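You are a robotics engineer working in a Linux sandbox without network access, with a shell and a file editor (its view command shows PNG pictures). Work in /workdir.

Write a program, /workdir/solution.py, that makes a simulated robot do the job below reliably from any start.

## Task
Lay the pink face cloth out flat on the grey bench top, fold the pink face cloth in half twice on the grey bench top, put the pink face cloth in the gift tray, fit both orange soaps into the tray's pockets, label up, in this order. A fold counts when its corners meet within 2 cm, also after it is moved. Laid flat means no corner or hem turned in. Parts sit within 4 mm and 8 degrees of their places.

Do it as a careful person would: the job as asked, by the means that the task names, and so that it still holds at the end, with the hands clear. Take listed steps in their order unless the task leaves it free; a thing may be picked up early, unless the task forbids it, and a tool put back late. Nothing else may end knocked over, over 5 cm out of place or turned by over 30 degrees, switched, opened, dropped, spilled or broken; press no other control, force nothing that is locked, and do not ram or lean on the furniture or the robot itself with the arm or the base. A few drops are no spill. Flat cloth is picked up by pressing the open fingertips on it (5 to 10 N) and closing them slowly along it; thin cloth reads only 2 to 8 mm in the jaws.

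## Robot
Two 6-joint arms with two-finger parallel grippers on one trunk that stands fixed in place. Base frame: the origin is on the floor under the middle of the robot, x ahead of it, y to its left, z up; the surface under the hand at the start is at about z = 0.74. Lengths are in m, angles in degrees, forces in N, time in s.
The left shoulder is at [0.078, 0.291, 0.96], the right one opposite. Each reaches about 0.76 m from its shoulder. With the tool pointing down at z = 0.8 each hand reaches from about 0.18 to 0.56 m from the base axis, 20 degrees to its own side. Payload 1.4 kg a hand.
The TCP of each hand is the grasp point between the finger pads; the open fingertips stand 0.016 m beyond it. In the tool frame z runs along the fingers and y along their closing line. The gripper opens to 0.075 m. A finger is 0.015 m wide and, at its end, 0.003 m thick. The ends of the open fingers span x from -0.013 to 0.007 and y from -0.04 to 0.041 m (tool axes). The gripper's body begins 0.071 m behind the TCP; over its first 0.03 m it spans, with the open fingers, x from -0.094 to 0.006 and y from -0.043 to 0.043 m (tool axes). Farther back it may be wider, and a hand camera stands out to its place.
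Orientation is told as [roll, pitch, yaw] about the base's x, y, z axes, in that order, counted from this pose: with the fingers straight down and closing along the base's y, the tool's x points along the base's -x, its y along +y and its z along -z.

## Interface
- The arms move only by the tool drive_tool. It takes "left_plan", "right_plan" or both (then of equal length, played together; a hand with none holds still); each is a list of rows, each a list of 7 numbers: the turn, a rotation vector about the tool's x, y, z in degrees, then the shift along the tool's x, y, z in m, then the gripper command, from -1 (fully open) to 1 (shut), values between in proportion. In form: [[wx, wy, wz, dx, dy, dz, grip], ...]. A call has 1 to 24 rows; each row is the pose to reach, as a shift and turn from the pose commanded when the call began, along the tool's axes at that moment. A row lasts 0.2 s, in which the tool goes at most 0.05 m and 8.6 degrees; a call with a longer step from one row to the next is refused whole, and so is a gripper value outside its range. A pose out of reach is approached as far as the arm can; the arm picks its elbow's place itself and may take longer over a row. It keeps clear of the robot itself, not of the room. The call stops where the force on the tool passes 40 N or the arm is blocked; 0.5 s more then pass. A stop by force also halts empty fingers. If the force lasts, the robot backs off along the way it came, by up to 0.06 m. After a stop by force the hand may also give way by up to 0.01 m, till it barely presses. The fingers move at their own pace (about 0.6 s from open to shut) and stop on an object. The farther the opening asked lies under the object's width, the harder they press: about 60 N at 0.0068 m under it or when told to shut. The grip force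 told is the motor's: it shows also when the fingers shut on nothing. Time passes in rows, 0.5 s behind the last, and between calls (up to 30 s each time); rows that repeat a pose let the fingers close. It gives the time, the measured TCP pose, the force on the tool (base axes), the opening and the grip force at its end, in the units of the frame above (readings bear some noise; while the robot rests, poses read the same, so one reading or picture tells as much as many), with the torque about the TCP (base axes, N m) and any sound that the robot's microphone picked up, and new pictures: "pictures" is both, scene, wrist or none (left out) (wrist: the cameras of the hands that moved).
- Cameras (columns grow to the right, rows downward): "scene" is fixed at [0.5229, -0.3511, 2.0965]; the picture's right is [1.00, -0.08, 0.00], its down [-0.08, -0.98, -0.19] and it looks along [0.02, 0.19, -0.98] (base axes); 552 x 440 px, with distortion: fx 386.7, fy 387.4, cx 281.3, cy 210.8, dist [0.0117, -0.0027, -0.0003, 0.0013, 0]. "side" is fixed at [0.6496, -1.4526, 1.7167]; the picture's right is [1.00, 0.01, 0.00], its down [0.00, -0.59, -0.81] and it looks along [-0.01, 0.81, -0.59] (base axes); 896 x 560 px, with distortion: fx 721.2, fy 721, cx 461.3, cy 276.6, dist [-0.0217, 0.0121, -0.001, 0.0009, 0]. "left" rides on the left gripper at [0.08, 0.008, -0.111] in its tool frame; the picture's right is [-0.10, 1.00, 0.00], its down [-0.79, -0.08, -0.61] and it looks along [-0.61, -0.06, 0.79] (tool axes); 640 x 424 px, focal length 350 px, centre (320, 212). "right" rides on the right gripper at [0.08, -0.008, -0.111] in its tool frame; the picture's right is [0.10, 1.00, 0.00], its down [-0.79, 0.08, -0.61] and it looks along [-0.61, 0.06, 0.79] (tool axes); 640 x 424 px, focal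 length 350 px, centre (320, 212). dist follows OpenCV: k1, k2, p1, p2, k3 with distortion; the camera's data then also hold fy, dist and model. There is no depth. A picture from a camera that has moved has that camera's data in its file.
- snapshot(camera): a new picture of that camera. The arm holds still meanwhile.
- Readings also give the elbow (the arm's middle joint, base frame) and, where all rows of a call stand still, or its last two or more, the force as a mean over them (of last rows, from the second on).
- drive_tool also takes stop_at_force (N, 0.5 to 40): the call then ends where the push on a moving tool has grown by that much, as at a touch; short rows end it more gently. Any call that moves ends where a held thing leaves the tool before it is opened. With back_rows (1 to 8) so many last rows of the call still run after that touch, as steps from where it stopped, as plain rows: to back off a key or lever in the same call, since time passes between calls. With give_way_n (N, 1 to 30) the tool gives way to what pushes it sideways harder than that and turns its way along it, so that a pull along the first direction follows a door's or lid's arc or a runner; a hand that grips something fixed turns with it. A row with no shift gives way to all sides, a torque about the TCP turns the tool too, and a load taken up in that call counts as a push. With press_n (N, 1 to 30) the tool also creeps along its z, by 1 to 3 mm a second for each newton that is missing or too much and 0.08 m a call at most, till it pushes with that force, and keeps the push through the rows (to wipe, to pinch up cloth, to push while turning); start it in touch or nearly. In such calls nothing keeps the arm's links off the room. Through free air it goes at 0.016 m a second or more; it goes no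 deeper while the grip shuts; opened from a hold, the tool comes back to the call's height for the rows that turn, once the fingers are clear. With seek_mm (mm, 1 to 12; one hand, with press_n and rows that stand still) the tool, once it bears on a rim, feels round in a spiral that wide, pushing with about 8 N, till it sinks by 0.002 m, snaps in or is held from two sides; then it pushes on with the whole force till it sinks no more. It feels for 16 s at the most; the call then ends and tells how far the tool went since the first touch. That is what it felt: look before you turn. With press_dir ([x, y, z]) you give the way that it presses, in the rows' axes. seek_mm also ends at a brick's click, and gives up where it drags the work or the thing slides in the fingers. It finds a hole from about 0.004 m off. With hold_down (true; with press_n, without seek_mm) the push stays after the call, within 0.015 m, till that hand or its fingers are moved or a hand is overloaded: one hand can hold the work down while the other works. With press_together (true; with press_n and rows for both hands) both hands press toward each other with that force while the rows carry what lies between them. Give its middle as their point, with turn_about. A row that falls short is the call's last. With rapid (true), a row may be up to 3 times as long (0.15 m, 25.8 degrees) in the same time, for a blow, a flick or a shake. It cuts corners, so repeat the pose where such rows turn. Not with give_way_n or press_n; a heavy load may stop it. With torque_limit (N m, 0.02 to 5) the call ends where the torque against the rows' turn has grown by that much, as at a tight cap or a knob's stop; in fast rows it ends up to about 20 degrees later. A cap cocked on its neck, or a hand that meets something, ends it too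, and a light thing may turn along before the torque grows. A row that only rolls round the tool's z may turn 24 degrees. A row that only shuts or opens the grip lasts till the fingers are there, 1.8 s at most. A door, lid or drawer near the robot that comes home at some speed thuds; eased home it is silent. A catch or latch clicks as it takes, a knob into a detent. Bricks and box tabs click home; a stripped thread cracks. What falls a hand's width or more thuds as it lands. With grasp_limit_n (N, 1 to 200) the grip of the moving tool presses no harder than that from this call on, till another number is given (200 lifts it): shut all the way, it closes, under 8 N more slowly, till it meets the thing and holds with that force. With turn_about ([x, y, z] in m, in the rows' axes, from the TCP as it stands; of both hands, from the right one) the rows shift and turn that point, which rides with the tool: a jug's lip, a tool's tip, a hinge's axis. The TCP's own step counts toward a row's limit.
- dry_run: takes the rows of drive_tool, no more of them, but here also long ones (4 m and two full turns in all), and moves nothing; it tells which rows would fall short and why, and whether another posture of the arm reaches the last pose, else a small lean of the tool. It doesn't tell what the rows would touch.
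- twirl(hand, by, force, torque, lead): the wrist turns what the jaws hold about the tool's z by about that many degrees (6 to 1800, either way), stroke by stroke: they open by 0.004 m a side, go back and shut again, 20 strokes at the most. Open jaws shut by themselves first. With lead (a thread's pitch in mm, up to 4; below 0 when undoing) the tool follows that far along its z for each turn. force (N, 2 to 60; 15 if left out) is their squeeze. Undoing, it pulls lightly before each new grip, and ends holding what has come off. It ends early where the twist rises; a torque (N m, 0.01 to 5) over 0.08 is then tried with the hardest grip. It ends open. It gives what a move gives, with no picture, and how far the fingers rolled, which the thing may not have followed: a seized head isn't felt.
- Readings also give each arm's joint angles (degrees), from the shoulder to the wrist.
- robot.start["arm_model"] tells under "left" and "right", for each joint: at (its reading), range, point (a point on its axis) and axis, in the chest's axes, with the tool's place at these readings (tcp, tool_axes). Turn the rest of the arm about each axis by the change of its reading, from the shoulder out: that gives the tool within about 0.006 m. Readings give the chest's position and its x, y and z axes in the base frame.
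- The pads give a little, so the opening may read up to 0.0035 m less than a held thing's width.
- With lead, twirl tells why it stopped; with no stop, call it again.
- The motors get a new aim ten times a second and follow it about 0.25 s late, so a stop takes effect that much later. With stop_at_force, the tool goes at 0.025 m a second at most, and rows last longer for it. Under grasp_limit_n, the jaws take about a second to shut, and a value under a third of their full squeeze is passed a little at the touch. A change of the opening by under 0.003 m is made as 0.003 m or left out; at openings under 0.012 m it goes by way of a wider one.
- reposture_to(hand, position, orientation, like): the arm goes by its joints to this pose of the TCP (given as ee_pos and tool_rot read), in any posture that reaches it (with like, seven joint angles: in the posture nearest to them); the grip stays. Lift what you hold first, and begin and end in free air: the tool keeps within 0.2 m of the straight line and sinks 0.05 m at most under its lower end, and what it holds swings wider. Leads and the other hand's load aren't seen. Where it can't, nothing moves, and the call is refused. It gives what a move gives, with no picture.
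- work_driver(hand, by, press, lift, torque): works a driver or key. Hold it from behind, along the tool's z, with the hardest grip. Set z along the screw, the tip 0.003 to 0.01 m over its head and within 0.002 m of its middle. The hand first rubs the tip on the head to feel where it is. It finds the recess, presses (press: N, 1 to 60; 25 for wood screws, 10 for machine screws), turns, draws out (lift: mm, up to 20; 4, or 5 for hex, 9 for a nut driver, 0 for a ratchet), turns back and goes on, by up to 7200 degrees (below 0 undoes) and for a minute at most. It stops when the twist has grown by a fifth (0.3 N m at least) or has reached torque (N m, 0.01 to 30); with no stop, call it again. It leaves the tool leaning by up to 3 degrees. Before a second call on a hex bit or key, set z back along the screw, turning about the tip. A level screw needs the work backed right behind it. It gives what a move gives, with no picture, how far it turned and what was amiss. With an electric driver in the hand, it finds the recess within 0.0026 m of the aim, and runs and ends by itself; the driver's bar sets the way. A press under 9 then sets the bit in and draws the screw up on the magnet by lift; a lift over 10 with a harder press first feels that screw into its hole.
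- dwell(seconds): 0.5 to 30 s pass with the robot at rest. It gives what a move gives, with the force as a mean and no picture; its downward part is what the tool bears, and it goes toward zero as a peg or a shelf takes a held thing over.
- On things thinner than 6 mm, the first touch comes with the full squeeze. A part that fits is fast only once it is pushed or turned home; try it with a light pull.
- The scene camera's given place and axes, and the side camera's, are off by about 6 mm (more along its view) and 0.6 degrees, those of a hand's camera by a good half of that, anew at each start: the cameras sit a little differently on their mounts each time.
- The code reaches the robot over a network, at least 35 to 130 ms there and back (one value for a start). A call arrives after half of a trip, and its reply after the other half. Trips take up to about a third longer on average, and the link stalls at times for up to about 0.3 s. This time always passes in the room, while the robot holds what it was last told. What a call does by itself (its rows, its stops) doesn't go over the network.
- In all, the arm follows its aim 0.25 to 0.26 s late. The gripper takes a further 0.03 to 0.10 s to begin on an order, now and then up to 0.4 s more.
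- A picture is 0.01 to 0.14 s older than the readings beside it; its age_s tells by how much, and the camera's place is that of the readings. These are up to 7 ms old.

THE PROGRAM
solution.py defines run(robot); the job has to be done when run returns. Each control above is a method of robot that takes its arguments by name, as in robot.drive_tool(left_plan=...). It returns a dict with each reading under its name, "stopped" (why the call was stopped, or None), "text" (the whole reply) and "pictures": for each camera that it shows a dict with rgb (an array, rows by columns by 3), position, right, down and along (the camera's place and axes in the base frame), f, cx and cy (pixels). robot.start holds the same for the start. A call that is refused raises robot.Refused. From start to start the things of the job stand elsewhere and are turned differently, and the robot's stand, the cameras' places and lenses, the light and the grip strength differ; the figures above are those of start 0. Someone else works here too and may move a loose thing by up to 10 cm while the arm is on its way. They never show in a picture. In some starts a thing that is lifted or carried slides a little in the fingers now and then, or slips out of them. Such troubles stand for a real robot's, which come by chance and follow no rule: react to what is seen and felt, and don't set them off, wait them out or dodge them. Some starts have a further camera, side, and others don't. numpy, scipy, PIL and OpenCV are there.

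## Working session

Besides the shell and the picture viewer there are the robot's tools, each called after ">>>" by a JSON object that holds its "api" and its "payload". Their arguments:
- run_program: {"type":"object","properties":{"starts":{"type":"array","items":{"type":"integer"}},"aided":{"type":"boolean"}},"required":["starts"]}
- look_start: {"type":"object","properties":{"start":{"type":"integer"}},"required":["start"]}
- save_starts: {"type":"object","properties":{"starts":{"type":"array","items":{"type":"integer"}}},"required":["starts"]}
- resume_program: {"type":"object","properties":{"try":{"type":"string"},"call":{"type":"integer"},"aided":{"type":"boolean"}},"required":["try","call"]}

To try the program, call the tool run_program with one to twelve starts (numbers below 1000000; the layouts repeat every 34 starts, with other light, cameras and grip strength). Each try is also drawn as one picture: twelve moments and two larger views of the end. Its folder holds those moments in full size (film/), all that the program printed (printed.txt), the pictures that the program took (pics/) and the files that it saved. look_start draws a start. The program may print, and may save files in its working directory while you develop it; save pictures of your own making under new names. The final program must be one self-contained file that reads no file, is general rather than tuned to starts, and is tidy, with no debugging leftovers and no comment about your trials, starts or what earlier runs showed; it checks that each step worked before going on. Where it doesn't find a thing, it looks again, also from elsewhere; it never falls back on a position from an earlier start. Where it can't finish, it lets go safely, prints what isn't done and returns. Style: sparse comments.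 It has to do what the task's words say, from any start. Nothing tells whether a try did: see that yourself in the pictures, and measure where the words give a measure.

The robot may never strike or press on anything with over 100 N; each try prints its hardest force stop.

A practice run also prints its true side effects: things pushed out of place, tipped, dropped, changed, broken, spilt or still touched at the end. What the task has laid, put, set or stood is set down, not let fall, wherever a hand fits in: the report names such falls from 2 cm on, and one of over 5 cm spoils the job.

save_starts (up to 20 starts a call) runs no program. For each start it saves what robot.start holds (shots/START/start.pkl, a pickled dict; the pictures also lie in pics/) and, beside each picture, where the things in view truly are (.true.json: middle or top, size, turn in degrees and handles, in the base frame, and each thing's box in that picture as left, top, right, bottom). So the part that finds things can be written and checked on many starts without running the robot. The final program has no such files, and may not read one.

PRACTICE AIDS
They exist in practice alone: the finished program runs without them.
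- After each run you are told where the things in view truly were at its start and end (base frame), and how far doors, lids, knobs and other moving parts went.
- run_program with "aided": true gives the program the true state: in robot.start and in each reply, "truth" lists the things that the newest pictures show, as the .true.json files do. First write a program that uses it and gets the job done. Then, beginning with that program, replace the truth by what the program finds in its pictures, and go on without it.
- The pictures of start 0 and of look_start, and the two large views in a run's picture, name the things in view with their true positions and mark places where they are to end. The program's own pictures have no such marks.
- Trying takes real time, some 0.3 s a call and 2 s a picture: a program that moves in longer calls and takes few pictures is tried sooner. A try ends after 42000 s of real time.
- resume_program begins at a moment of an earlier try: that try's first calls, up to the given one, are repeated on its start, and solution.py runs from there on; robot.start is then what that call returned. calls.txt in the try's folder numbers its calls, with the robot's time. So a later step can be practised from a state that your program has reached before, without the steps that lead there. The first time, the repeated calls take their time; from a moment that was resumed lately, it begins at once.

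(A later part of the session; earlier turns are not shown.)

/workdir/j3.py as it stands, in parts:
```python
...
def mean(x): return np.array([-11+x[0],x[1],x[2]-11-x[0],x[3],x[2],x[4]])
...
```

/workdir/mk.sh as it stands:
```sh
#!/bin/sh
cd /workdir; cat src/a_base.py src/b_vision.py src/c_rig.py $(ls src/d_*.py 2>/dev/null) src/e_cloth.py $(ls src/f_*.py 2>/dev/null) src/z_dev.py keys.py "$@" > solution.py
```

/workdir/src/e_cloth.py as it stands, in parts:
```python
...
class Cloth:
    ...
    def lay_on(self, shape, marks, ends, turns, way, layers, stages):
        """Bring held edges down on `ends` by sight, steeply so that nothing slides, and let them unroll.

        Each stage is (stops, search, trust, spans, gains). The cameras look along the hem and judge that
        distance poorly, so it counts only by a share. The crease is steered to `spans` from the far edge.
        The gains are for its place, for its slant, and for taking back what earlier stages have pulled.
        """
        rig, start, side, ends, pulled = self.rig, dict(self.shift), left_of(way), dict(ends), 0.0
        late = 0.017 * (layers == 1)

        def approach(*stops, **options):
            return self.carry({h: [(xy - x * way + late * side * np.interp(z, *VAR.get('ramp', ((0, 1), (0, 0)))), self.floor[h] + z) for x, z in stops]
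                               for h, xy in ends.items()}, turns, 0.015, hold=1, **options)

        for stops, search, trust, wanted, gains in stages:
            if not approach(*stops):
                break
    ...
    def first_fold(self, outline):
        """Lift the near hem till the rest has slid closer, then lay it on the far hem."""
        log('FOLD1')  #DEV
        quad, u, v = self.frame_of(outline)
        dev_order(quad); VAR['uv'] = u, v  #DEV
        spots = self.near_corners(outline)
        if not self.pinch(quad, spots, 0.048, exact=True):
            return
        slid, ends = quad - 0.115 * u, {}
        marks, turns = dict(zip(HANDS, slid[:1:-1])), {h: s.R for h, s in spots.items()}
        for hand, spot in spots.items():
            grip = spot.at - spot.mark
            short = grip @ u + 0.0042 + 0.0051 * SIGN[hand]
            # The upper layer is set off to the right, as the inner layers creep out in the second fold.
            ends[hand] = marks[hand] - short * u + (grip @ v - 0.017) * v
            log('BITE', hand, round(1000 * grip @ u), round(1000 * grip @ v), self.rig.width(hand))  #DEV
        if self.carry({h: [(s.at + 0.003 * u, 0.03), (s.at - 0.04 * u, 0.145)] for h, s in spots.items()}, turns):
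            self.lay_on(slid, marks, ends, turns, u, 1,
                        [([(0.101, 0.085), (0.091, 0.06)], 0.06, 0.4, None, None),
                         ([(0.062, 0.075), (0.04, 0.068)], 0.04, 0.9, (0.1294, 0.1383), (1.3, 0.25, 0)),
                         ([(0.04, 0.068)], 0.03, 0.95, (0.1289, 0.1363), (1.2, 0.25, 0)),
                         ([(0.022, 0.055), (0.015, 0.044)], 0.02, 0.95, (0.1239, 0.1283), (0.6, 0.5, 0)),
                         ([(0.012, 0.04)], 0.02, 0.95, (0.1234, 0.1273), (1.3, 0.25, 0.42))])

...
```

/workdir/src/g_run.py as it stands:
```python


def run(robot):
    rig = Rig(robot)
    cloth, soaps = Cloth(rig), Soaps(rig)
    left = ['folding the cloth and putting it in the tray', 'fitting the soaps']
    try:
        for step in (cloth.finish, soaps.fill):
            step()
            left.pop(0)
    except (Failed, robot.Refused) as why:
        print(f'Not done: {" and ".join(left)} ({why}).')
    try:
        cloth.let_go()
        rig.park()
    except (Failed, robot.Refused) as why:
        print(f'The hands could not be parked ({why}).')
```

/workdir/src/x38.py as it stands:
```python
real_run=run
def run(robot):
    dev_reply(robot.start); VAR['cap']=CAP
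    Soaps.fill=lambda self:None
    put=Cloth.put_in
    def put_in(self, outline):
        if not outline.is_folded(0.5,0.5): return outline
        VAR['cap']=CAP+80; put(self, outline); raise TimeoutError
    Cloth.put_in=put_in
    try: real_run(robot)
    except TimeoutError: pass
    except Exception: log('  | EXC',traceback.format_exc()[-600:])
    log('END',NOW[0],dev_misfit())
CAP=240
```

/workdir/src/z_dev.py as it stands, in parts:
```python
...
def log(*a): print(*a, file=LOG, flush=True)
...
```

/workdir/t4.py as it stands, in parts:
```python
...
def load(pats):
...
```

>>> {"api": "run_program", "payload": {"starts": [1056,1058,1060,1062,1064,1065,1067,1068,1070,1074,1077,1081], "aided": true}}

```text
start 1056: the program ran to its end; ended at 188 s after 124 calls; force stops 0; side effects: none; picture: runs/083_start1056/film.png
truly, at the start (base frame, m): pink face cloth middle [0.692, 0.328, 0.758], its own corners [[0.685, 0.354, 0.743], [0.561, 0.329, 0.745], [0.607, 0.318, 0.764], [0.762, 0.249, 0.743]], 36% lying open; grey bench top top [0.595, -0.13, 0.74], turned -90.0 degrees; gift tray top [0.57, -0.204, 0.745], turned 169.0 degrees; wooden gift tray middle [0.54, -0.198, 0.756], turned 169.0 degrees; lemongrass guest soap middle [0.282, -0.236, 0.754], turned -97.0 degrees; lemongrass guest soap middle [0.273, -0.313, 0.754], turned -97.0 degrees; white soap tray middle [0.277, -0.274, 0.744], turned -97.0 degrees
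truly, at the end (base frame, m): pink face cloth middle [0.384, 0.181, 0.746], its own corners [[0.452, 0.313, 0.743], [0.45, 0.053, 0.743], [0.446, 0.048, 0.748], [0.445, 0.306, 0.754]], 52% lying open; grey bench top top [0.595, -0.13, 0.74], turned -90.0 degrees; gift tray top [0.57, -0.204, 0.745], turned 169.0 degrees; wooden gift tray middle [0.54, -0.198, 0.756], turned 169.0 degrees; lemongrass guest soap middle [0.282, -0.236, 0.754], turned -97.0 degrees; lemongrass guest soap middle [0.273, -0.313, 0.754], turned -97.0 degrees; white soap tray middle [0.277, -0.274, 0.744], turned -97.0 degrees

start 1058: the program ran to its end; ended at 138 s after 92 calls; force stops 0; side effects: none; picture: runs/083_start1058/film.png
truly, at the start (base frame, m): pink face cloth middle [0.625, 0.208, 0.755], its own corners [[0.624, 0.241, 0.742], [0.502, 0.246, 0.746], [0.527, 0.112, 0.743], [0.686, 0.118, 0.743]], 48% lying open; grey bench top top [0.545, -0.18, 0.74], turned -90.0 degrees; gift tray top [0.438, -0.208, 0.745], turned -79.0 degrees; wooden gift tray middle [0.444, -0.238, 0.756], turned -79.0 degrees; lemongrass guest soap middle [0.237, -0.267, 0.754], turned -87.0 degrees; lemongrass guest soap middle [0.24, -0.345, 0.754], turned -87.0 degrees; white soap tray middle [0.239, -0.306, 0.744], turned -87.0 degrees
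truly, at the end (base frame, m): pink face cloth middle [0.392, 0.135, 0.747], its own corners [[0.452, 0.268, 0.743], [0.453, 0.265, 0.754], [0.466, 0.009, 0.751], [0.459, 0.007, 0.743]], 50% lying open; grey bench top top [0.545, -0.18, 0.74], turned -90.0 degrees; gift tray top [0.438, -0.208, 0.745], turned -79.0 degrees; wooden gift tray middle [0.444, -0.238, 0.756], turned -79.0 degrees; lemongrass guest soap middle [0.237, -0.267, 0.754], turned -87.0 degrees; lemongrass guest soap middle [0.24, -0.345, 0.754], turned -87.0 degrees; white soap tray middle [0.239, -0.306, 0.744], turned -87.0 degrees

start 1060: the program ran to its end; ended at 142 s after 105 calls; force stops 0; side effects: none; picture: runs/083_start1060/film.png
truly, at the start (base frame, m): pink face cloth middle [0.563, 0.284, 0.758], its own corners [[0.553, 0.309, 0.742], [0.437, 0.252, 0.745], [0.486, 0.219, 0.762], [0.647, 0.232, 0.743]], 38% lying open; grey bench top top [0.545, -0.18, 0.74], turned -90.0 degrees; gift tray top [0.489, -0.25, 0.745], turned -167.0 degrees; wooden gift tray middle [0.459, -0.257, 0.756], turned -167.0 degrees; lemongrass guest soap middle [0.235, -0.226, 0.754], turned -102.0 degrees; lemongrass guest soap middle [0.219, -0.302, 0.754], turned -102.0 degrees; white soap tray middle [0.227, -0.264, 0.744], turned -102.0 degrees
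truly, at the end (base frame, m): pink face cloth middle [0.396, 0.145, 0.747], its own corners [[0.453, 0.277, 0.743], [0.447, 0.279, 0.755], [0.476, 0.026, 0.758], [0.463, 0.014, 0.743]], 50% lying open; grey bench top top [0.545, -0.18, 0.74], turned -90.0 degrees; gift tray top [0.489, -0.25, 0.745], turned -167.0 degrees; wooden gift tray middle [0.459, -0.257, 0.756], turned -167.0 degrees; lemongrass guest soap middle [0.235, -0.226, 0.754], turned -102.0 degrees; lemongrass guest soap middle [0.219, -0.302, 0.754], turned -102.0 degrees; white soap tray middle [0.227, -0.264, 0.744], turned -102.0 degrees

start 1062: the program ran to its end; ended at 141 s after 90 calls; force stops 0; side effects: none; picture: runs/083_start1062/film.png
truly, at the start (base frame, m): pink face cloth middle [0.598, 0.228, 0.756], its own corners [[0.598, 0.267, 0.743], [0.469, 0.212, 0.75], [0.531, 0.127, 0.745], [0.693, 0.175, 0.744]], 43% lying open; grey bench top top [0.545, -0.18, 0.74], turned -90.0 degrees; gift tray top [0.481, -0.342, 0.745], turned 159.0 degrees; wooden gift tray middle [0.452, -0.33, 0.756], turned 159.0 degrees; lemongrass guest soap middle [0.235, -0.284, 0.754], turned -98.0 degrees; lemongrass guest soap middle [0.224, -0.362, 0.754], turned -98.0 degrees; white soap tray middle [0.23, -0.323, 0.744], turned -98.0 degrees
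truly, at the end (base frame, m): pink face cloth middle [0.399, 0.147, 0.747], its own corners [[0.457, 0.283, 0.743], [0.462, 0.272, 0.756], [0.468, 0.018, 0.754], [0.468, 0.023, 0.743]], 49% lying open; grey bench top top [0.545, -0.18, 0.74], turned -90.0 degrees; gift tray top [0.481, -0.342, 0.745], turned 159.0 degrees; wooden gift tray middle [0.452, -0.33, 0.756], turned 159.0 degrees; lemongrass guest soap middle [0.235, -0.284, 0.754], turned -98.0 degrees; lemongrass guest soap middle [0.224, -0.362, 0.754], turned -98.0 degrees; white soap tray middle [0.23, -0.323, 0.744], turned -98.0 degrees

start 1064: the program ran to its end; ended at 165 s after 109 calls; force stops 0; side effects: none; picture: runs/083_start1064/film.png
truly, at the start (base frame, m): pink face cloth middle [0.613, 0.449, 0.758], its own corners [[0.604, 0.473, 0.743], [0.485, 0.457, 0.745], [0.521, 0.416, 0.761], [0.678, 0.367, 0.743]], 39% lying open; grey bench top top [0.595, -0.03, 0.74], turned -90.0 degrees; gift tray top [0.557, -0.184, 0.745], turned -140.0 degrees; wooden gift tray middle [0.534, -0.204, 0.756], turned -140.0 degrees; lemongrass guest soap middle [0.284, -0.128, 0.754], turned -98.0 degrees; lemongrass guest soap middle [0.274, -0.206, 0.754], turned -98.0 degrees; white soap tray middle [0.279, -0.167, 0.744], turned -98.0 degrees
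truly, at the end (base frame, m): pink face cloth middle [0.389, 0.161, 0.747], its own corners [[0.435, 0.298, 0.743], [0.442, 0.292, 0.755], [0.473, 0.043, 0.756], [0.464, 0.038, 0.743]], 49% lying open; grey bench top top [0.595, -0.03, 0.74], turned -90.0 degrees; gift tray top [0.524, -0.235, 0.745], turned -140.0 degrees; wooden gift tray middle [0.5, -0.255, 0.756], turned -140.0 degrees; lemongrass guest soap middle [0.284, -0.128, 0.754], turned -98.0 degrees; lemongrass guest soap middle [0.274, -0.206, 0.754], turned -98.0 degrees; white soap tray middle [0.279, -0.167, 0.744], turned -98.0 degrees

start 1065: the program ran to its end; ended at 135 s after 89 calls; force stops 0; side effects: none; picture: runs/083_start1065/film.png
truly, at the start (base frame, m): pink face cloth middle [0.587, 0.236, 0.757], its own corners [[0.582, 0.262, 0.743], [0.458, 0.246, 0.749], [0.508, 0.158, 0.747], [0.655, 0.157, 0.743]], 40% lying open; grey bench top top [0.595, -0.18, 0.74], turned -90.0 degrees; gift tray top [0.488, -0.293, 0.745], turned -78.0 degrees; wooden gift tray middle [0.495, -0.323, 0.756], turned -78.0 degrees; lemongrass guest soap middle [0.3, -0.281, 0.754], turned -99.0 degrees; lemongrass guest soap middle [0.289, -0.358, 0.754], turned -99.0 degrees; white soap tray middle [0.295, -0.319, 0.744], turned -99.0 degrees
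truly, at the end (base frame, m): pink face cloth middle [0.412, 0.158, 0.747], its own corners [[0.469, 0.294, 0.743], [0.474, 0.283, 0.755], [0.483, 0.031, 0.754], [0.481, 0.033, 0.743]], 49% lying open; grey bench top top [0.595, -0.18, 0.74], turned -90.0 degrees; gift tray top [0.488, -0.293, 0.745], turned -78.0 degrees; wooden gift tray middle [0.495, -0.323, 0.756], turned -78.0 degrees; lemongrass guest soap middle [0.3, -0.281, 0.754], turned -99.0 degrees; lemongrass guest soap middle [0.289, -0.358, 0.754], turned -99.0 degrees; white soap tray middle [0.295, -0.319, 0.744], turned -99.0 degrees

start 1067: the program ran to its end; ended at 136 s after 98 calls; force stops 0; side effects: none; picture: runs/083_start1067/film.png
truly, at the start (base frame, m): pink face cloth middle [0.623, 0.338, 0.757], its own corners [[0.614, 0.366, 0.743], [0.495, 0.32, 0.747], [0.549, 0.249, 0.746], [0.71, 0.28, 0.743]], 41% lying open; grey bench top top [0.645, -0.13, 0.74], turned -90.0 degrees; gift tray top [0.522, -0.146, 0.745], turned -79.0 degrees; wooden gift tray middle [0.527, -0.177, 0.756], turned -79.0 degrees; lemongrass guest soap middle [0.336, -0.182, 0.754], turned -106.0 degrees; lemongrass guest soap middle [0.314, -0.257, 0.754], turned -106.0 degrees; white soap tray middle [0.325, -0.219, 0.744], turned -106.0 degrees
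truly, at the end (base frame, m): pink face cloth middle [0.402, 0.157, 0.747], its own corners [[0.462, 0.294, 0.744], [0.47, 0.28, 0.754], [0.463, 0.02, 0.752], [0.466, 0.034, 0.743]], 51% lying open; grey bench top top [0.645, -0.13, 0.74], turned -90.0 degrees; gift tray top [0.522, -0.146, 0.745], turned -79.0 degrees; wooden gift tray middle [0.527, -0.177, 0.756], turned -79.0 degrees; lemongrass guest soap middle [0.336, -0.182, 0.754], turned -106.0 degrees; lemongrass guest soap middle [0.314, -0.257, 0.754], turned -106.0 degrees; white soap tray middle [0.325, -0.219, 0.744], turned -106.0 degrees

start 1068: the program ran to its end; ended at 141 s after 96 calls; force stops 0; side effects: none; picture: runs/083_start1068/film.png
truly, at the start (base frame, m): pink face cloth middle [0.639, 0.215, 0.755], its own corners [[0.641, 0.245, 0.742], [0.519, 0.257, 0.746], [0.534, 0.127, 0.743], [0.698, 0.119, 0.743]], 48% lying open; grey bench top top [0.645, -0.23, 0.74], turned -90.0 degrees; gift tray top [0.6, -0.412, 0.745], turned 135.0 degrees; wooden gift tray middle [0.578, -0.39, 0.756], turned 135.0 degrees; lemongrass guest soap middle [0.33, -0.295, 0.754], turned -91.0 degrees; lemongrass guest soap middle [0.328, -0.373, 0.754], turned -91.0 degrees; white soap tray middle [0.329, -0.334, 0.744], turned -91.0 degrees
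truly, at the end (base frame, m): pink face cloth middle [0.379, 0.149, 0.747], its own corners [[0.44, 0.285, 0.743], [0.44, 0.275, 0.755], [0.446, 0.016, 0.755], [0.448, 0.024, 0.743]], 51% lying open; grey bench top top [0.645, -0.23, 0.74], turned -90.0 degrees; gift tray top [0.6, -0.412, 0.745], turned 135.0 degrees; wooden gift tray middle [0.578, -0.39, 0.756], turned 135.0 degrees; lemongrass guest soap middle [0.33, -0.295, 0.754], turned -91.0 degrees; lemongrass guest soap middle [0.328, -0.373, 0.754], turned -91.0 degrees; white soap tray middle [0.329, -0.334, 0.744], turned -91.0 degrees

start 1070: the program ran to its end; ended at 142 s after 94 calls; force stops 1, the hardest at 40 N; side effects: none; picture: runs/083_start1070/film.png
truly, at the start (base frame, m): pink face cloth middle [0.574, 0.228, 0.759], its own corners [[0.565, 0.249, 0.743], [0.452, 0.186, 0.745], [0.502, 0.161, 0.762], [0.665, 0.179, 0.744]], 36% lying open; grey bench top top [0.595, -0.23, 0.74], turned -90.0 degrees; gift tray top [0.531, -0.44, 0.745], turned -158.0 degrees; wooden gift tray middle [0.502, -0.452, 0.756], turned -158.0 degrees; lemongrass guest soap middle [0.29, -0.331, 0.754], turned -90.0 degrees; lemongrass guest soap middle [0.29, -0.409, 0.754], turned -90.0 degrees; white soap tray middle [0.29, -0.37, 0.744], turned -90.0 degrees
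truly, at the end (base frame, m): pink face cloth middle [0.403, 0.133, 0.747], its own corners [[0.453, 0.274, 0.743], [0.458, 0.262, 0.754], [0.481, 0.008, 0.754], [0.479, 0.015, 0.743]], 50% lying open; grey bench top top [0.595, -0.23, 0.74], turned -90.0 degrees; gift tray top [0.531, -0.44, 0.745], turned -158.0 degrees; wooden gift tray middle [0.502, -0.452, 0.756], turned -158.0 degrees; lemongrass guest soap middle [0.29, -0.331, 0.754], turned -90.0 degrees; lemongrass guest soap middle [0.29, -0.409, 0.754], turned -90.0 degrees; white soap tray middle [0.29, -0.37, 0.744], turned -90.0 degrees

start 1074: the program ran to its end; ended at 135 s after 93 calls; force stops 0; side effects: none; picture: runs/083_start1074/film.png
truly, at the start (base frame, m): pink face cloth middle [0.581, 0.247, 0.755], its own corners [[0.58, 0.279, 0.742], [0.459, 0.284, 0.748], [0.482, 0.154, 0.743], [0.641, 0.157, 0.743]], 47% lying open; grey bench top top [0.595, -0.18, 0.74], turned -90.0 degrees; gift tray top [0.473, -0.265, 0.745], turned -90.0 degrees; wooden gift tray middle [0.473, -0.296, 0.756], turned -90.0 degrees; lemongrass guest soap middle [0.282, -0.262, 0.754], turned -102.0 degrees; lemongrass guest soap middle [0.266, -0.338, 0.754], turned -102.0 degrees; white soap tray middle [0.274, -0.3, 0.744], turned -102.0 degrees
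truly, at the end (base frame, m): pink face cloth middle [0.399, 0.142, 0.747], its own corners [[0.467, 0.275, 0.743], [0.471, 0.261, 0.754], [0.457, 0.006, 0.754], [0.458, 0.015, 0.743]], 51% lying open; grey bench top top [0.595, -0.18, 0.74], turned -90.0 degrees; gift tray top [0.473, -0.265, 0.745], turned -90.0 degrees; wooden gift tray middle [0.473, -0.296, 0.756], turned -90.0 degrees; lemongrass guest soap middle [0.282, -0.262, 0.754], turned -102.0 degrees; lemongrass guest soap middle [0.266, -0.338, 0.754], turned -102.0 degrees; white soap tray middle [0.274, -0.3, 0.744], turned -102.0 degrees

start 1077: the program ran to its end; ended at 139 s after 98 calls; force stops 0; side effects: none; picture: runs/083_start1077/film.png
truly, at the start (base frame, m): pink face cloth middle [0.656, 0.208, 0.756], its own corners [[0.648, 0.233, 0.743], [0.528, 0.194, 0.746], [0.586, 0.108, 0.744], [0.743, 0.146, 0.743]], 42% lying open; grey bench top top [0.595, -0.23, 0.74], turned -90.0 degrees; gift tray top [0.546, -0.365, 0.745], turned -137.0 degrees; wooden gift tray middle [0.523, -0.386, 0.756], turned -137.0 degrees; lemongrass guest soap middle [0.285, -0.326, 0.754], turned -90.0 degrees; lemongrass guest soap middle [0.285, -0.404, 0.754], turned -90.0 degrees; white soap tray middle [0.285, -0.365, 0.744], turned -90.0 degrees
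truly, at the end (base frame, m): pink face cloth middle [0.408, 0.149, 0.747], its own corners [[0.473, 0.28, 0.743], [0.474, 0.277, 0.757], [0.472, 0.017, 0.757], [0.465, 0.015, 0.743]], 50% lying open; grey bench top top [0.595, -0.23, 0.74], turned -90.0 degrees; gift tray top [0.546, -0.365, 0.745], turned -137.0 degrees; wooden gift tray middle [0.523, -0.386, 0.756], turned -137.0 degrees; lemongrass guest soap middle [0.285, -0.326, 0.754], turned -90.0 degrees; lemongrass guest soap middle [0.285, -0.404, 0.754], turned -90.0 degrees; white soap tray middle [0.285, -0.365, 0.744], turned -90.0 degrees

start 1081: the program ran to its end; ended at 152 s after 94 calls; force stops 0; side effects: none; picture: runs/083_start1081/film.png
truly, at the start (base frame, m): pink face cloth middle [0.587, 0.232, 0.757], its own corners [[0.579, 0.258, 0.743], [0.461, 0.209, 0.75], [0.521, 0.136, 0.751], [0.679, 0.175, 0.743]], 41% lying open; grey bench top top [0.545, -0.18, 0.74], turned -90.0 degrees; gift tray top [0.47, -0.244, 0.745], turned -113.0 degrees; wooden gift tray middle [0.458, -0.272, 0.756], turned -113.0 degrees; lemongrass guest soap middle [0.231, -0.26, 0.754], turned -83.0 degrees; lemongrass guest soap middle [0.241, -0.337, 0.754], turned -83.0 degrees; white soap tray middle [0.236, -0.299, 0.744], turned -83.0 degrees
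truly, at the end (base frame, m): pink face cloth middle [0.413, 0.158, 0.747], its own corners [[0.465, 0.294, 0.743], [0.47, 0.289, 0.754], [0.491, 0.036, 0.755], [0.484, 0.032, 0.743]], 50% lying open; grey bench top top [0.545, -0.18, 0.74], turned -90.0 degrees; gift tray top [0.47, -0.244, 0.745], turned -113.0 degrees; wooden gift tray middle [0.458, -0.272, 0.756], turned -113.0 degrees; lemongrass guest soap middle [0.231, -0.26, 0.754], turned -83.0 degrees; lemongrass guest soap middle [0.241, -0.337, 0.754], turned -83.0 degrees; white soap tray middle [0.236, -0.299, 0.744], turned -83.0 degrees
```

```bash
cd /workdir; cat > t8.py <<'E'
from t4 import *
R=load(sys.argv[1:])
for c in R:
    r,s=c['name'].split('_'); t=open(f'runs/{r}_start{s}/log.txt').read(); c['v']=(re.findall(r'VARIANT (\d+)',t) or ['-'])[0]
for c in sorted(R,key=lambda c:c['v']):
    T=c['tr']; s=c['s']; t=T[-1]
    print(c['name'].ljust(9),c['v'],'L',*[f'{x:4.0f}' for x in c['sp'][:,0]],'R',*[f'{x:4.0f}' for x in c['sp'][:,1]],f"| last CD {t[3]-t[6]:.0f},{t[4]-t[7]:.0f} BA {t[14]-t[17]:.0f},{t[15]-t[18]:.0f} | dD {c['pr'][10]-t[6]:.0f},{c['pr'][11]-t[7]:.0f} dA {c['pr'][8]-t[17]:.0f},{c['pr'][9]-t[18]:.0f} | BA",*[f'{x:3.0f}' for x in s[:2]],'CD',*[f'{x:3.0f}' for x in s[2:4]],'z',*[f'{x:.0f}' for x in s[5:7]], *(['f2',*[f'{x:3.0f}' for x in c['f2']]] if c['f2'] else []))
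for v in sorted({c['v'] for c in R}):
    X=np.array([c['s'][:4] for c in R if c['v']==v]); print(v,len(X),X.mean(0).round(1),X.std(0).round(1))
E
python3 t8.py 083; grep -B4 -A3 "stopped" runs/083_start1070/log.txt | cut -c1-220
```

```text
083_1058  0 L  145  138  130  130 R  146  134  128  130 | last CD -51,-2 BA -44,5 | dD -1,-11 dA 1,-3 | BA   7   2 CD   1  -3 z 11 14
083_1060  0 L  138  139  137  136 R  132  120  121  120 | last CD -66,4 BA -59,11 | dD 1,-8 dA 7,-1 | BA  14  11 CD  -6   2 z 18 15
083_1064  0 L  144  138  132  131 R  140  122  123  123 | last CD -54,-5 BA -59,6 | dD -6,-10 dA 7,-3 | BA   9   5 CD   7  -6 z 16 15
083_1065  0 L  142  140  133  131 R  136  129  124  123 | last CD -51,-10 BA -51,7 | dD -1,-6 dA 5,2 | BA   2  -2 CD   5 -11 z 14 15
083_1077  0 L  139  140  134  133 R  131  124  122  123 | last CD -56,-2 BA -58,7 | dD 8,-11 dA -10,-5 | BA   7   2 CD   1  -3 z 17 17
083_1081  0 L  141  140  133  131 R  134  128  122  125 | last CD -55,-2 BA -54,7 | dD -5,-7 dA 5,-1 | BA   7   4 CD   5  -5 z 15 14
083_1056  1 L  132  135  130  129 R  130  130  129  128 | last CD -57,-4 BA -51,14 | dD 1,-7 dA 1,4 | BA  -4  -5 CD  -7  -7 z 8 14
083_1062  1 L  141  141  134  133 R  132  125  122  123 | last CD -59,-2 BA -59,7 | dD -4,-8 dA 4,0 | BA   0  -5 CD   5 -11 z 14 16
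083_1067  1 L  144  137  131  132 R  142  132  129  130 | last CD -46,1 BA -43,8 | dD -8,-5 dA -3,2 | BA  -3 -14 CD   8 -14 z 12 14
083_1068  1 L  138  138  130  130 R  131  122  122  122 | last CD -61,-2 BA -60,6 | dD -4,-4 dA -1,1 | BA  -2  -8 CD   0 -10 z 15 15
083_1070  1 L  141  142  135  134 R  135  132  123  126 | last CD -43,-3 BA -53,8 | dD -6,-4 dA 11,5 | BA   2  -7 CD   4 -12 z 14 14
083_1074  1 L  138  139  134  132 R  130  128  127  127 | last CD -46,-3 BA -54,10 | dD -1,-5 dA -8,2 | BA  -1  -9 CD   4 -14 z 14 14
0 6 [ 7.7  3.7  2.2 -4.3] [3.5 3.9 4.3 3.9]
1 6 [ -1.3  -8.    2.3 -11.3] [2.  3.1 4.8 2.4]
  sight left [-1. -5.] [-1. -9.] 0.96
  sight right [4. 2.] [-7. -2.] 0.98
  sight left [1. 0.] [ -2. -14.] 0.96
  sight right [0. 1.] [-3.  0.] 0.98
  | ['stopped in row 4 (left hand): the force on the tool passed its limit at 40 N (the readings are from after the stop); the commanded pose is now the measured one']
  touch   t=89 l p=[0.303 0.247 0.758] e=[0. 0. 0.] rot=[ 11. -13. -90.] F=[1. 2. 5.] w=0.0479 ff=0.0
  touch   t=89 r p=[0.316 0.022 0.766] e=[0. 0. 0.] rot=[-10. -13.  95.] F=[ 1. -0.  7.] w=0.0482 ff=0.3
  level left -1.3 -3.9
```

```bash
cd /workdir; python3 - <<'E'
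s=open('src/e_cloth.py').read()
s=s.replace("late = 0.017 * (layers == 1)","late = VAR.get('off', 0.017) * (layers == 1)")
s=s.replace("(grip @ v - 0.017) * v","(grip @ v - VAR.get('off', 0.017)) * v")
open('src/e_cloth.py','w').write(s)
t=open('src/x38.py').read().replace("VAR['cap']=CAP\n","VAR['cap']=CAP; VAR['off']=0.022; VAR['ramp']=((0.026,0.04,1),(0,1,1))\n",1)
open('src/x52.py','w').write(t)
E
./mk.sh src/g_run.py src/x52.py; W=0.0104 SEQ="[0,1,2,3,4,4,6]" timeout 550 python3 fake.py 4 | tail -3; grep EXC -A12 log.txt
```

```text
4 277.4000000000001
```

>>> {"api": "run_program", "payload": {"starts": [1090,1092,1094,1096,1098,1099,1101,1102,1104,1108,1111,1115], "aided": true}}

```text
start 1090: the program ran to its end; ended at 259 s after 189 calls; force stops 0; side effects: none; picture: runs/084_start1090/film.png
truly, at the start (base frame, m): pink face cloth middle [0.692, 0.328, 0.758], its own corners [[0.685, 0.354, 0.743], [0.561, 0.329, 0.745], [0.607, 0.318, 0.764], [0.762, 0.249, 0.743]], 36% lying open; grey bench top top [0.595, -0.13, 0.74], turned -90.0 degrees; gift tray top [0.57, -0.204, 0.745], turned 169.0 degrees; wooden gift tray middle [0.54, -0.198, 0.756], turned 169.0 degrees; lemongrass guest soap middle [0.282, -0.235, 0.754], turned -97.0 degrees; lemongrass guest soap middle [0.273, -0.313, 0.754], turned -97.0 degrees; white soap tray middle [0.277, -0.274, 0.744], turned -97.0 degrees
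truly, at the end (base frame, m): pink face cloth middle [0.588, -0.208, 0.758], its own corners [[0.633, -0.282, 0.766], [0.621, -0.294, 0.759], [0.631, -0.292, 0.748], [0.643, -0.266, 0.748]], 28% lying open; grey bench top top [0.595, -0.13, 0.74], turned -90.0 degrees; gift tray top [0.57, -0.204, 0.745], turned 169.0 degrees; wooden gift tray middle [0.54, -0.198, 0.756], turned 169.0 degrees; lemongrass guest soap middle [0.282, -0.235, 0.754], turned -97.0 degrees; lemongrass guest soap middle [0.273, -0.313, 0.754], turned -97.0 degrees; white soap tray middle [0.277, -0.274, 0.744], turned -97.0 degrees

start 1092: the program ran to its end; ended at 243 s after 188 calls; force stops 1, the hardest at 40 N; side effects: none; picture: runs/084_start1092/film.png
truly, at the start (base frame, m): pink face cloth middle [0.625, 0.208, 0.755], its own corners [[0.624, 0.241, 0.742], [0.502, 0.246, 0.746], [0.527, 0.112, 0.743], [0.686, 0.118, 0.743]], 48% lying open; grey bench top top [0.545, -0.18, 0.74], turned -90.0 degrees; gift tray top [0.438, -0.208, 0.745], turned -79.0 degrees; wooden gift tray middle [0.444, -0.238, 0.756], turned -79.0 degrees; lemongrass guest soap middle [0.237, -0.267, 0.754], turned -87.0 degrees; lemongrass guest soap middle [0.24, -0.345, 0.754], turned -87.0 degrees; white soap tray middle [0.239, -0.306, 0.744], turned -87.0 degrees
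truly, at the end (base frame, m): pink face cloth middle [0.448, -0.204, 0.76], its own corners [[0.52, -0.247, 0.769], [0.516, -0.263, 0.758], [0.52, -0.264, 0.749], [0.512, -0.256, 0.748]], 26% lying open; grey bench top top [0.545, -0.18, 0.74], turned -90.0 degrees; gift tray top [0.438, -0.208, 0.745], turned -79.0 degrees; wooden gift tray middle [0.444, -0.238, 0.756], turned -79.0 degrees; lemongrass guest soap middle [0.237, -0.267, 0.754], turned -87.0 degrees; lemongrass guest soap middle [0.24, -0.345, 0.754], turned -87.0 degrees; white soap tray middle [0.239, -0.306, 0.744], turned -87.0 degrees

start 1094: the program ran to its end; ended at 260 s after 191 calls; force stops 0; side effects: none; picture: runs/084_start1094/film.png
truly, at the start (base frame, m): pink face cloth middle [0.563, 0.284, 0.758], its own corners [[0.553, 0.309, 0.742], [0.437, 0.252, 0.745], [0.486, 0.219, 0.762], [0.647, 0.232, 0.743]], 38% lying open; grey bench top top [0.545, -0.18, 0.74], turned -90.0 degrees; gift tray top [0.489, -0.25, 0.745], turned -167.0 degrees; wooden gift tray middle [0.459, -0.257, 0.756], turned -167.0 degrees; lemongrass guest soap middle [0.235, -0.226, 0.754], turned -102.0 degrees; lemongrass guest soap middle [0.219, -0.302, 0.754], turned -102.0 degrees; white soap tray middle [0.227, -0.264, 0.744], turned -102.0 degrees
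truly, at the end (base frame, m): pink face cloth middle [0.5, -0.248, 0.76], its own corners [[0.571, -0.289, 0.768], [0.571, -0.304, 0.757], [0.581, -0.292, 0.753], [0.578, -0.291, 0.748]], 26% lying open; grey bench top top [0.545, -0.18, 0.74], turned -90.0 degrees; gift tray top [0.489, -0.25, 0.745], turned -167.0 degrees; wooden gift tray middle [0.459, -0.257, 0.756], turned -167.0 degrees; lemongrass guest soap middle [0.235, -0.226, 0.754], turned -102.0 degrees; lemongrass guest soap middle [0.219, -0.302, 0.754], turned -102.0 degrees; white soap tray middle [0.227, -0.264, 0.744], turned -102.0 degrees

start 1096: the program ran to its end; ended at 272 s after 189 calls; force stops 0; side effects: none; picture: runs/084_start1096/film.png
truly, at the start (base frame, m): pink face cloth middle [0.598, 0.228, 0.756], its own corners [[0.598, 0.267, 0.743], [0.469, 0.212, 0.75], [0.531, 0.127, 0.745], [0.693, 0.175, 0.744]], 43% lying open; grey bench top top [0.545, -0.18, 0.74], turned -90.0 degrees; gift tray top [0.481, -0.342, 0.745], turned 159.0 degrees; wooden gift tray middle [0.452, -0.33, 0.756], turned 159.0 degrees; lemongrass guest soap middle [0.235, -0.284, 0.754], turned -98.0 degrees; lemongrass guest soap middle [0.224, -0.362, 0.754], turned -98.0 degrees; white soap tray middle [0.23, -0.323, 0.744], turned -98.0 degrees
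truly, at the end (base frame, m): pink face cloth middle [0.495, -0.349, 0.76], its own corners [[0.532, -0.425, 0.769], [0.517, -0.436, 0.757], [0.517, -0.438, 0.749], [0.516, -0.427, 0.748]], 26% lying open; grey bench top top [0.545, -0.18, 0.74], turned -90.0 degrees; gift tray top [0.481, -0.342, 0.745], turned 159.0 degrees; wooden gift tray middle [0.452, -0.33, 0.756], turned 159.0 degrees; lemongrass guest soap middle [0.235, -0.284, 0.754], turned -98.0 degrees; lemongrass guest soap middle [0.224, -0.362, 0.754], turned -98.0 degrees; white soap tray middle [0.23, -0.323, 0.744], turned -98.0 degrees

start 1098: the program ran to its end; ended at 276 s after 201 calls; force stops 0; side effects: none; picture: runs/084_start1098/film.png
truly, at the start (base frame, m): pink face cloth middle [0.613, 0.449, 0.758], its own corners [[0.604, 0.473, 0.743], [0.485, 0.457, 0.745], [0.521, 0.416, 0.761], [0.678, 0.367, 0.743]], 39% lying open; grey bench top top [0.595, -0.03, 0.74], turned -90.0 degrees; gift tray top [0.557, -0.184, 0.745], turned -140.0 degrees; wooden gift tray middle [0.534, -0.204, 0.756], turned -140.0 degrees; lemongrass guest soap middle [0.284, -0.128, 0.754], turned -98.0 degrees; lemongrass guest soap middle [0.274, -0.206, 0.754], turned -98.0 degrees; white soap tray middle [0.279, -0.167, 0.744], turned -98.0 degrees
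truly, at the end (base frame, m): pink face cloth middle [0.567, -0.192, 0.76], its own corners [[0.576, -0.276, 0.767], [0.562, -0.286, 0.756], [0.566, -0.285, 0.751], [0.561, -0.274, 0.748]], 27% lying open; grey bench top top [0.595, -0.03, 0.74], turned -90.0 degrees; gift tray top [0.557, -0.184, 0.745], turned -140.0 degrees; wooden gift tray middle [0.534, -0.204, 0.756], turned -140.0 degrees; lemongrass guest soap middle [0.284, -0.128, 0.754], turned -98.0 degrees; lemongrass guest soap middle [0.274, -0.206, 0.754], turned -98.0 degrees; white soap tray middle [0.279, -0.167, 0.744], turned -98.0 degrees

start 1099: the program ran to its end; ended at 283 s after 207 calls; force stops 0; side effects: none; picture: runs/084_start1099/film.png
truly, at the start (base frame, m): pink face cloth middle [0.587, 0.236, 0.757], its own corners [[0.582, 0.262, 0.743], [0.458, 0.246, 0.749], [0.508, 0.158, 0.747], [0.655, 0.157, 0.743]], 40% lying open; grey bench top top [0.595, -0.18, 0.74], turned -90.0 degrees; gift tray top [0.488, -0.293, 0.745], turned -78.0 degrees; wooden gift tray middle [0.495, -0.323, 0.756], turned -78.0 degrees; lemongrass guest soap middle [0.3, -0.281, 0.754], turned -99.0 degrees; lemongrass guest soap middle [0.289, -0.358, 0.754], turned -99.0 degrees; white soap tray middle [0.295, -0.319, 0.744], turned -99.0 degrees
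truly, at the end (base frame, m): pink face cloth middle [0.491, -0.293, 0.76], its own corners [[0.564, -0.343, 0.769], [0.554, -0.356, 0.755], [0.548, -0.355, 0.748], [0.55, -0.346, 0.748]], 26% lying open; grey bench top top [0.595, -0.18, 0.74], turned -90.0 degrees; gift tray top [0.488, -0.293, 0.745], turned -78.0 degrees; wooden gift tray middle [0.495, -0.323, 0.756], turned -78.0 degrees; lemongrass guest soap middle [0.3, -0.281, 0.754], turned -99.0 degrees; lemongrass guest soap middle [0.289, -0.358, 0.754], turned -99.0 degrees; white soap tray middle [0.295, -0.319, 0.744], turned -99.0 degrees

start 1101: the program ran to its end; ended at 283 s after 196 calls; force stops 0; side effects: none; picture: runs/084_start1101/film.png
truly, at the start (base frame, m): pink face cloth middle [0.623, 0.338, 0.757], its own corners [[0.614, 0.366, 0.743], [0.495, 0.32, 0.747], [0.549, 0.249, 0.746], [0.71, 0.28, 0.743]], 41% lying open; grey bench top top [0.645, -0.13, 0.74], turned -90.0 degrees; gift tray top [0.522, -0.146, 0.745], turned -79.0 degrees; wooden gift tray middle [0.527, -0.177, 0.756], turned -79.0 degrees; lemongrass guest soap middle [0.336, -0.182, 0.754], turned -106.0 degrees; lemongrass guest soap middle [0.314, -0.257, 0.754], turned -106.0 degrees; white soap tray middle [0.325, -0.219, 0.744], turned -106.0 degrees
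truly, at the end (base frame, m): pink face cloth middle [0.521, -0.154, 0.762], its own corners [[0.485, -0.23, 0.766], [0.467, -0.22, 0.757], [0.47, -0.229, 0.751], [0.476, -0.224, 0.748]], 25% lying open; grey bench top top [0.645, -0.13, 0.74], turned -90.0 degrees; gift tray top [0.522, -0.146, 0.745], turned -79.0 degrees; wooden gift tray middle [0.527, -0.177, 0.756], turned -79.0 degrees; lemongrass guest soap middle [0.336, -0.182, 0.754], turned -106.0 degrees; lemongrass guest soap middle [0.314, -0.257, 0.754], turned -106.0 degrees; white soap tray middle [0.325, -0.219, 0.744], turned -106.0 degrees

start 1102: the program ran to its end; ended at 255 s after 185 calls; force stops 0; side effects: none; picture: runs/084_start1102/film.png
truly, at the start (base frame, m): pink face cloth middle [0.64, 0.214, 0.755], its own corners [[0.641, 0.245, 0.742], [0.519, 0.257, 0.746], [0.534, 0.127, 0.743], [0.698, 0.119, 0.743]], 48% lying open; grey bench top top [0.645, -0.23, 0.74], turned -90.0 degrees; gift tray top [0.6, -0.412, 0.745], turned 135.0 degrees; wooden gift tray middle [0.578, -0.39, 0.756], turned 135.0 degrees; lemongrass guest soap middle [0.33, -0.295, 0.754], turned -91.0 degrees; lemongrass guest soap middle [0.328, -0.373, 0.754], turned -91.0 degrees; white soap tray middle [0.329, -0.334, 0.744], turned -91.0 degrees
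truly, at the end (base frame, m): pink face cloth middle [0.603, -0.421, 0.76], its own corners [[0.604, -0.509, 0.766], [0.598, -0.512, 0.759], [0.592, -0.51, 0.749], [0.601, -0.5, 0.748]], 26% lying open; grey bench top top [0.645, -0.23, 0.74], turned -90.0 degrees; gift tray top [0.599, -0.412, 0.745], turned 135.0 degrees; wooden gift tray middle [0.577, -0.39, 0.756], turned 135.0 degrees; lemongrass guest soap middle [0.33, -0.295, 0.754], turned -91.0 degrees; lemongrass guest soap middle [0.328, -0.373, 0.754], turned -91.0 degrees; white soap tray middle [0.329, -0.334, 0.744], turned -91.0 degrees

start 1104: the program ran to its end; ended at 253 s after 181 calls; force stops 0; side effects: none; picture: runs/084_start1104/film.png
truly, at the start (base frame, m): pink face cloth middle [0.574, 0.228, 0.759], its own corners [[0.565, 0.249, 0.743], [0.452, 0.186, 0.745], [0.502, 0.161, 0.762], [0.665, 0.179, 0.744]], 36% lying open; grey bench top top [0.595, -0.23, 0.74], turned -90.0 degrees; gift tray top [0.531, -0.44, 0.745], turned -158.0 degrees; wooden gift tray middle [0.502, -0.452, 0.756], turned -158.0 degrees; lemongrass guest soap middle [0.29, -0.331, 0.754], turned -90.0 degrees; lemongrass guest soap middle [0.29, -0.409, 0.754], turned -90.0 degrees; white soap tray middle [0.29, -0.37, 0.744], turned -90.0 degrees
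truly, at the end (base frame, m): pink face cloth middle [0.535, -0.46, 0.76], its own corners [[0.509, -0.541, 0.767], [0.491, -0.54, 0.757], [0.494, -0.544, 0.75], [0.499, -0.536, 0.748]], 26% lying open; grey bench top top [0.595, -0.23, 0.74], turned -90.0 degrees; gift tray top [0.53, -0.441, 0.745], turned -158.0 degrees; wooden gift tray middle [0.502, -0.452, 0.756], turned -158.0 degrees; lemongrass guest soap middle [0.29, -0.331, 0.754], turned -90.0 degrees; lemongrass guest soap middle [0.29, -0.409, 0.754], turned -90.0 degrees; white soap tray middle [0.29, -0.37, 0.744], turned -90.0 degrees

start 1108: the program ran to its end; ended at 237 s after 180 calls; force stops 0; side effects: none; picture: runs/084_start1108/film.png
truly, at the start (base frame, m): pink face cloth middle [0.581, 0.247, 0.755], its own corners [[0.58, 0.279, 0.742], [0.459, 0.284, 0.748], [0.482, 0.154, 0.743], [0.641, 0.157, 0.743]], 47% lying open; grey bench top top [0.595, -0.18, 0.74], turned -90.0 degrees; gift tray top [0.473, -0.265, 0.745], turned -90.0 degrees; wooden gift tray middle [0.473, -0.296, 0.756], turned -90.0 degrees; lemongrass guest soap middle [0.282, -0.262, 0.754], turned -102.0 degrees; lemongrass guest soap middle [0.266, -0.338, 0.754], turned -102.0 degrees; white soap tray middle [0.274, -0.3, 0.744], turned -102.0 degrees
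truly, at the end (base frame, m): pink face cloth middle [0.487, -0.27, 0.759], its own corners [[0.556, -0.311, 0.765], [0.556, -0.327, 0.763], [0.555, -0.334, 0.752], [0.546, -0.333, 0.748]], 26% lying open; grey bench top top [0.595, -0.18, 0.74], turned -90.0 degrees; gift tray top [0.473, -0.265, 0.745], turned -90.0 degrees; wooden gift tray middle [0.473, -0.296, 0.756], turned -90.0 degrees; lemongrass guest soap middle [0.282, -0.262, 0.754], turned -102.0 degrees; lemongrass guest soap middle [0.266, -0.338, 0.754], turned -102.0 degrees; white soap tray middle [0.274, -0.3, 0.744], turned -102.0 degrees

start 1111: the program ran to its end; ended at 259 s after 185 calls; force stops 0; side effects: none; picture: runs/084_start1111/film.png
truly, at the start (base frame, m): pink face cloth middle [0.656, 0.208, 0.756], its own corners [[0.648, 0.233, 0.743], [0.528, 0.194, 0.746], [0.586, 0.108, 0.744], [0.743, 0.146, 0.743]], 42% lying open; grey bench top top [0.595, -0.23, 0.74], turned -90.0 degrees; gift tray top [0.546, -0.365, 0.745], turned -137.0 degrees; wooden gift tray middle [0.523, -0.386, 0.756], turned -137.0 degrees; lemongrass guest soap middle [0.285, -0.326, 0.754], turned -90.0 degrees; lemongrass guest soap middle [0.285, -0.404, 0.754], turned -90.0 degrees; white soap tray middle [0.285, -0.365, 0.744], turned -90.0 degrees
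truly, at the end (base frame, m): pink face cloth middle [0.558, -0.369, 0.759], its own corners [[0.573, -0.452, 0.768], [0.559, -0.461, 0.763], [0.557, -0.462, 0.752], [0.559, -0.454, 0.748]], 26% lying open; grey bench top top [0.595, -0.23, 0.74], turned -90.0 degrees; gift tray top [0.546, -0.365, 0.745], turned -137.0 degrees; wooden gift tray middle [0.523, -0.386, 0.756], turned -137.0 degrees; lemongrass guest soap middle [0.285, -0.326, 0.754], turned -90.0 degrees; lemongrass guest soap middle [0.285, -0.404, 0.754], turned -90.0 degrees; white soap tray middle [0.285, -0.365, 0.744], turned -90.0 degrees

start 1115: the program ran to its end; ended at 251 s after 182 calls; force stops 0; side effects: none; picture: runs/084_start1115/film.png
truly, at the start (base frame, m): pink face cloth middle [0.587, 0.232, 0.757], its own corners [[0.579, 0.258, 0.743], [0.461, 0.209, 0.75], [0.521, 0.136, 0.751], [0.679, 0.175, 0.743]], 41% lying open; grey bench top top [0.545, -0.18, 0.74], turned -90.0 degrees; gift tray top [0.47, -0.244, 0.745], turned -113.0 degrees; wooden gift tray middle [0.458, -0.272, 0.756], turned -113.0 degrees; lemongrass guest soap middle [0.231, -0.26, 0.754], turned -83.0 degrees; lemongrass guest soap middle [0.241, -0.337, 0.754], turned -83.0 degrees; white soap tray middle [0.236, -0.299, 0.744], turned -83.0 degrees
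truly, at the end (base frame, m): pink face cloth middle [0.484, -0.241, 0.76], its own corners [[0.522, -0.319, 0.769], [0.509, -0.327, 0.758], [0.507, -0.328, 0.749], [0.509, -0.319, 0.748]], 26% lying open; grey bench top top [0.545, -0.18, 0.74], turned -90.0 degrees; gift tray top [0.47, -0.244, 0.745], turned -113.0 degrees; wooden gift tray middle [0.458, -0.272, 0.756], turned -113.0 degrees; lemongrass guest soap middle [0.231, -0.26, 0.754], turned -83.0 degrees; lemongrass guest soap middle [0.241, -0.337, 0.754], turned -83.0 degrees; white soap tray middle [0.236, -0.299, 0.744], turned -83.0 degrees
```

```bash
cd /workdir; python3 t8.py 084; python3 q.py 084
```

```text
084_1090  - L  144  137  128  127 R  142  131  125  125 | last CD -46,-3 BA -39,11 | dD 0,-9 dA -6,0 | BA   4  -6 CD   6  -9 z 14 14 f2  -4  -5  -9   4   3   9  16
084_1092  - L  144  140  130  129 R  139  128  122  122 | last CD -54,9 BA -48,19 | dD -6,-5 dA 1,-3 | BA   4  -7 CD   6 -13 z 7 16 f2  -8  -4  -8   1   4   1  13
084_1094  - L  144  143  138  136 R  141  121  122  123 | last CD -49,-1 BA -53,7 | dD -9,-6 dA -11,3 | BA   0 -12 CD   9 -16 z 12 15 f2 -12  -1 -14  10  -1  16  20
084_1096  - L  138  141  134  132 R  130  132  122  122 | last CD -51,-7 BA -49,10 | dD 1,-16 dA -12,-7 | BA   5  -3 CD   2 -12 z 16 14 f2  -3  -6  -4  -1  12  -2  16
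084_1098  - L  144  137  131  127 R  142  131  130  125 | last CD -52,-7 BA -43,9 | dD 15,-19 dA -8,-11 | BA   9   0 CD  11  -6 z 13 13 f2   0 -11  -6  -7  12  -3  18
084_1099  - L  137  140  131  132 R  132  130  126  126 | last CD -59,-8 BA -48,5 | dD -7,-5 dA -4,-3 | BA  -5  -8 CD   3 -13 z 12 15 f2  -8   5  -5  -2   5  -6  17
084_1101  - L  145  138  133  134 R  138  133  132  130 | last CD -44,-4 BA -44,14 | dD -1,-17 dA 1,-15 | BA   3  -2 CD  -2  -5 z 14 13 f2  -2  -3  -6  10  10   1  18
084_1102  - L  143  139  129  129 R  130  131  123  121 | last CD -53,1 BA -50,14 | dD -7,-8 dA -1,-1 | BA   0 -11 CD   3 -15 z 13 14 f2 -11  -1  -9  -6   1  -4  13
084_1104  - L  144  143  133  134 R  138  129  122  123 | last CD -42,-6 BA -48,1 | dD -2,-15 dA -10,-5 | BA   7  -5 CD   8 -12 z 7 16 f2  -5  -6  -8   3   7   3  15
084_1108  - L  138  138  133  131 R  131  121  120  121 | last CD -55,-4 BA -65,4 | dD -9,-8 dA 1,-3 | BA   7   2 CD   7 -12 z 15 14 f2   3  -8   4  -2  19   1  19
084_1111  - L  142  140  136  133 R  130  122  119  122 | last CD -54,0 BA -58,9 | dD -8,-7 dA 5,1 | BA   5   0 CD   9 -12 z 14 15 f2   0  -5   0  -1  13   2  15
084_1115  - L  140  137  130  131 R  134  130  128  125 | last CD -58,-2 BA -52,13 | dD -11,-2 dA 15,6 | BA  -1  -3 CD   6 -12 z 16 16 f2  -3   0  -3   1   9   1  12
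- 12 [  3.2  -4.6   5.7 -11.4] [3.8 4.2 3.5 3.1]
084_1090 f1   4  -6   6  -9 |f2  -4  -5  -9   4   3   9 m16 |d -24  11 -23  11 -21  -3 M36 |held  -4  -5 -13   8 -15  -2 w9.7 ez4 ar0.276 -:level right  W:again
084_1092 f1   4  -7   6 -13 |f2  -8  -4  -8   1   4   1 m13 |d  -1  -2   0  -4   3 -10 M17 |held  -4  -4 -14   3 -21  -1 w10.9 ez9 ar0.260 1:stopped in r W:again
084_1094 f1   0 -12   9 -16 |f2 -12  -1 -14  10  -1  16 m20 |d  10  -2   3   0   4 -10 M16 |held  -6   0  -9  12 -19  17 w10.6 ez10 ar0.248 -:level right  1:again
084_1096 f1   5  -3   2 -12 |f2  -3  -6  -4  -1  12  -2 m16 |d  -7   1  -4  -3  -5 -12 M20 |held  -6  -6 -12  -1 -13  -8 w10.4 ez4 ar0.276 1:again W:again
084_1098 f1   9   0  11  -6 |f2   0 -11  -6  -7  12  -3 m18 |d  -3  -1  -1  -3  -2  -8 M17 |held  -8  -9 -12  -6 -15  -1 w11.0 ez10 ar0.272
084_1099 f1  -5  -8   3 -13 |f2  -8   5  -5  -2   5  -6 m17 |d   0  -1  -6   0  -5  -8 M20 |held  -5   5 -13  -1 -21  -5 w9.2 ez3 ar0.273 W:again
084_1101 f1   3  -2  -2  -5 |f2  -2  -3  -6  10  10   1 m18 |d  -5  -1  -2  -5  -2  -8 M21 |held  -6  -2 -14   7 -14   1 w11.1 ez5 ar0.256
084_1102 f1   0 -11   3 -15 |f2 -11  -1  -9  -6   1  -4 m13 |d  -2   0  -2   0  -5  -4 M13 |held  -6   0 -28  -1 -22  -1 w10.5 ez2 ar0.266 1:again
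084_1104 f1   7  -5   8 -12 |f2  -5  -6  -8   3   7   3 m15 |d  -2   0  -1  -4   1 -11 M18 |held  -4  -7 -11   1 -14   0 w11.1 ez4 ar0.262
084_1108 f1   7   2   7 -12 |f2   3  -8   4  -2  19   1 m19 |d  -5  -1   1  -8   2 -13 M24 |held  -7  -8 -23  -3 -11  -2 w11.0 ez3 ar0.255
084_1111 f1   5   0   9 -12 |f2   0  -5   0  -1  13   2 m15 |d  -7   1  -5  -4  -2 -11 M19 |held  -7  -5 -14   4 -10  -1 w11.2 ez8 ar0.262 -:level right 
084_1115 f1  -1  -3   6 -12 |f2  -3   0  -3   1   9   1 m12 |d  -6  -1  -4  -4  -4 -13 M17 |held  -6   0 -13   1 -20   3 w10.9 ez6 ar0.255
f1   [3.1, -4.5, 5.6, -11.6] [4.0, 4.4, 3.6, 3.2]
f2   [-4.5, -3.6, -5.4, 0.5, 8.3, 0.9] [4.6, 4.1, 4.5, 5.2, 5.5, 5.5]
d    [-2.5, -0.6, -1.9, -3.2, -1.4, -9.8] [4.6, 1.0, 2.6, 2.3, 3.2, 2.6]
fin  [-7.0, -4.3, -7.3, -2.6, 6.9, -8.9] [3.3, 4.0, 4.3, 5.6, 6.1, 5.2]
bed  [-72.9, 72.7, -81.4, 61.0] [6.9, 5.8, 5.3, 6.4]
fin CD [-14.2   6.3] [2.9 3.8] CB [-0.3  1.6] [4.  5.4] ok 9 of 12
```

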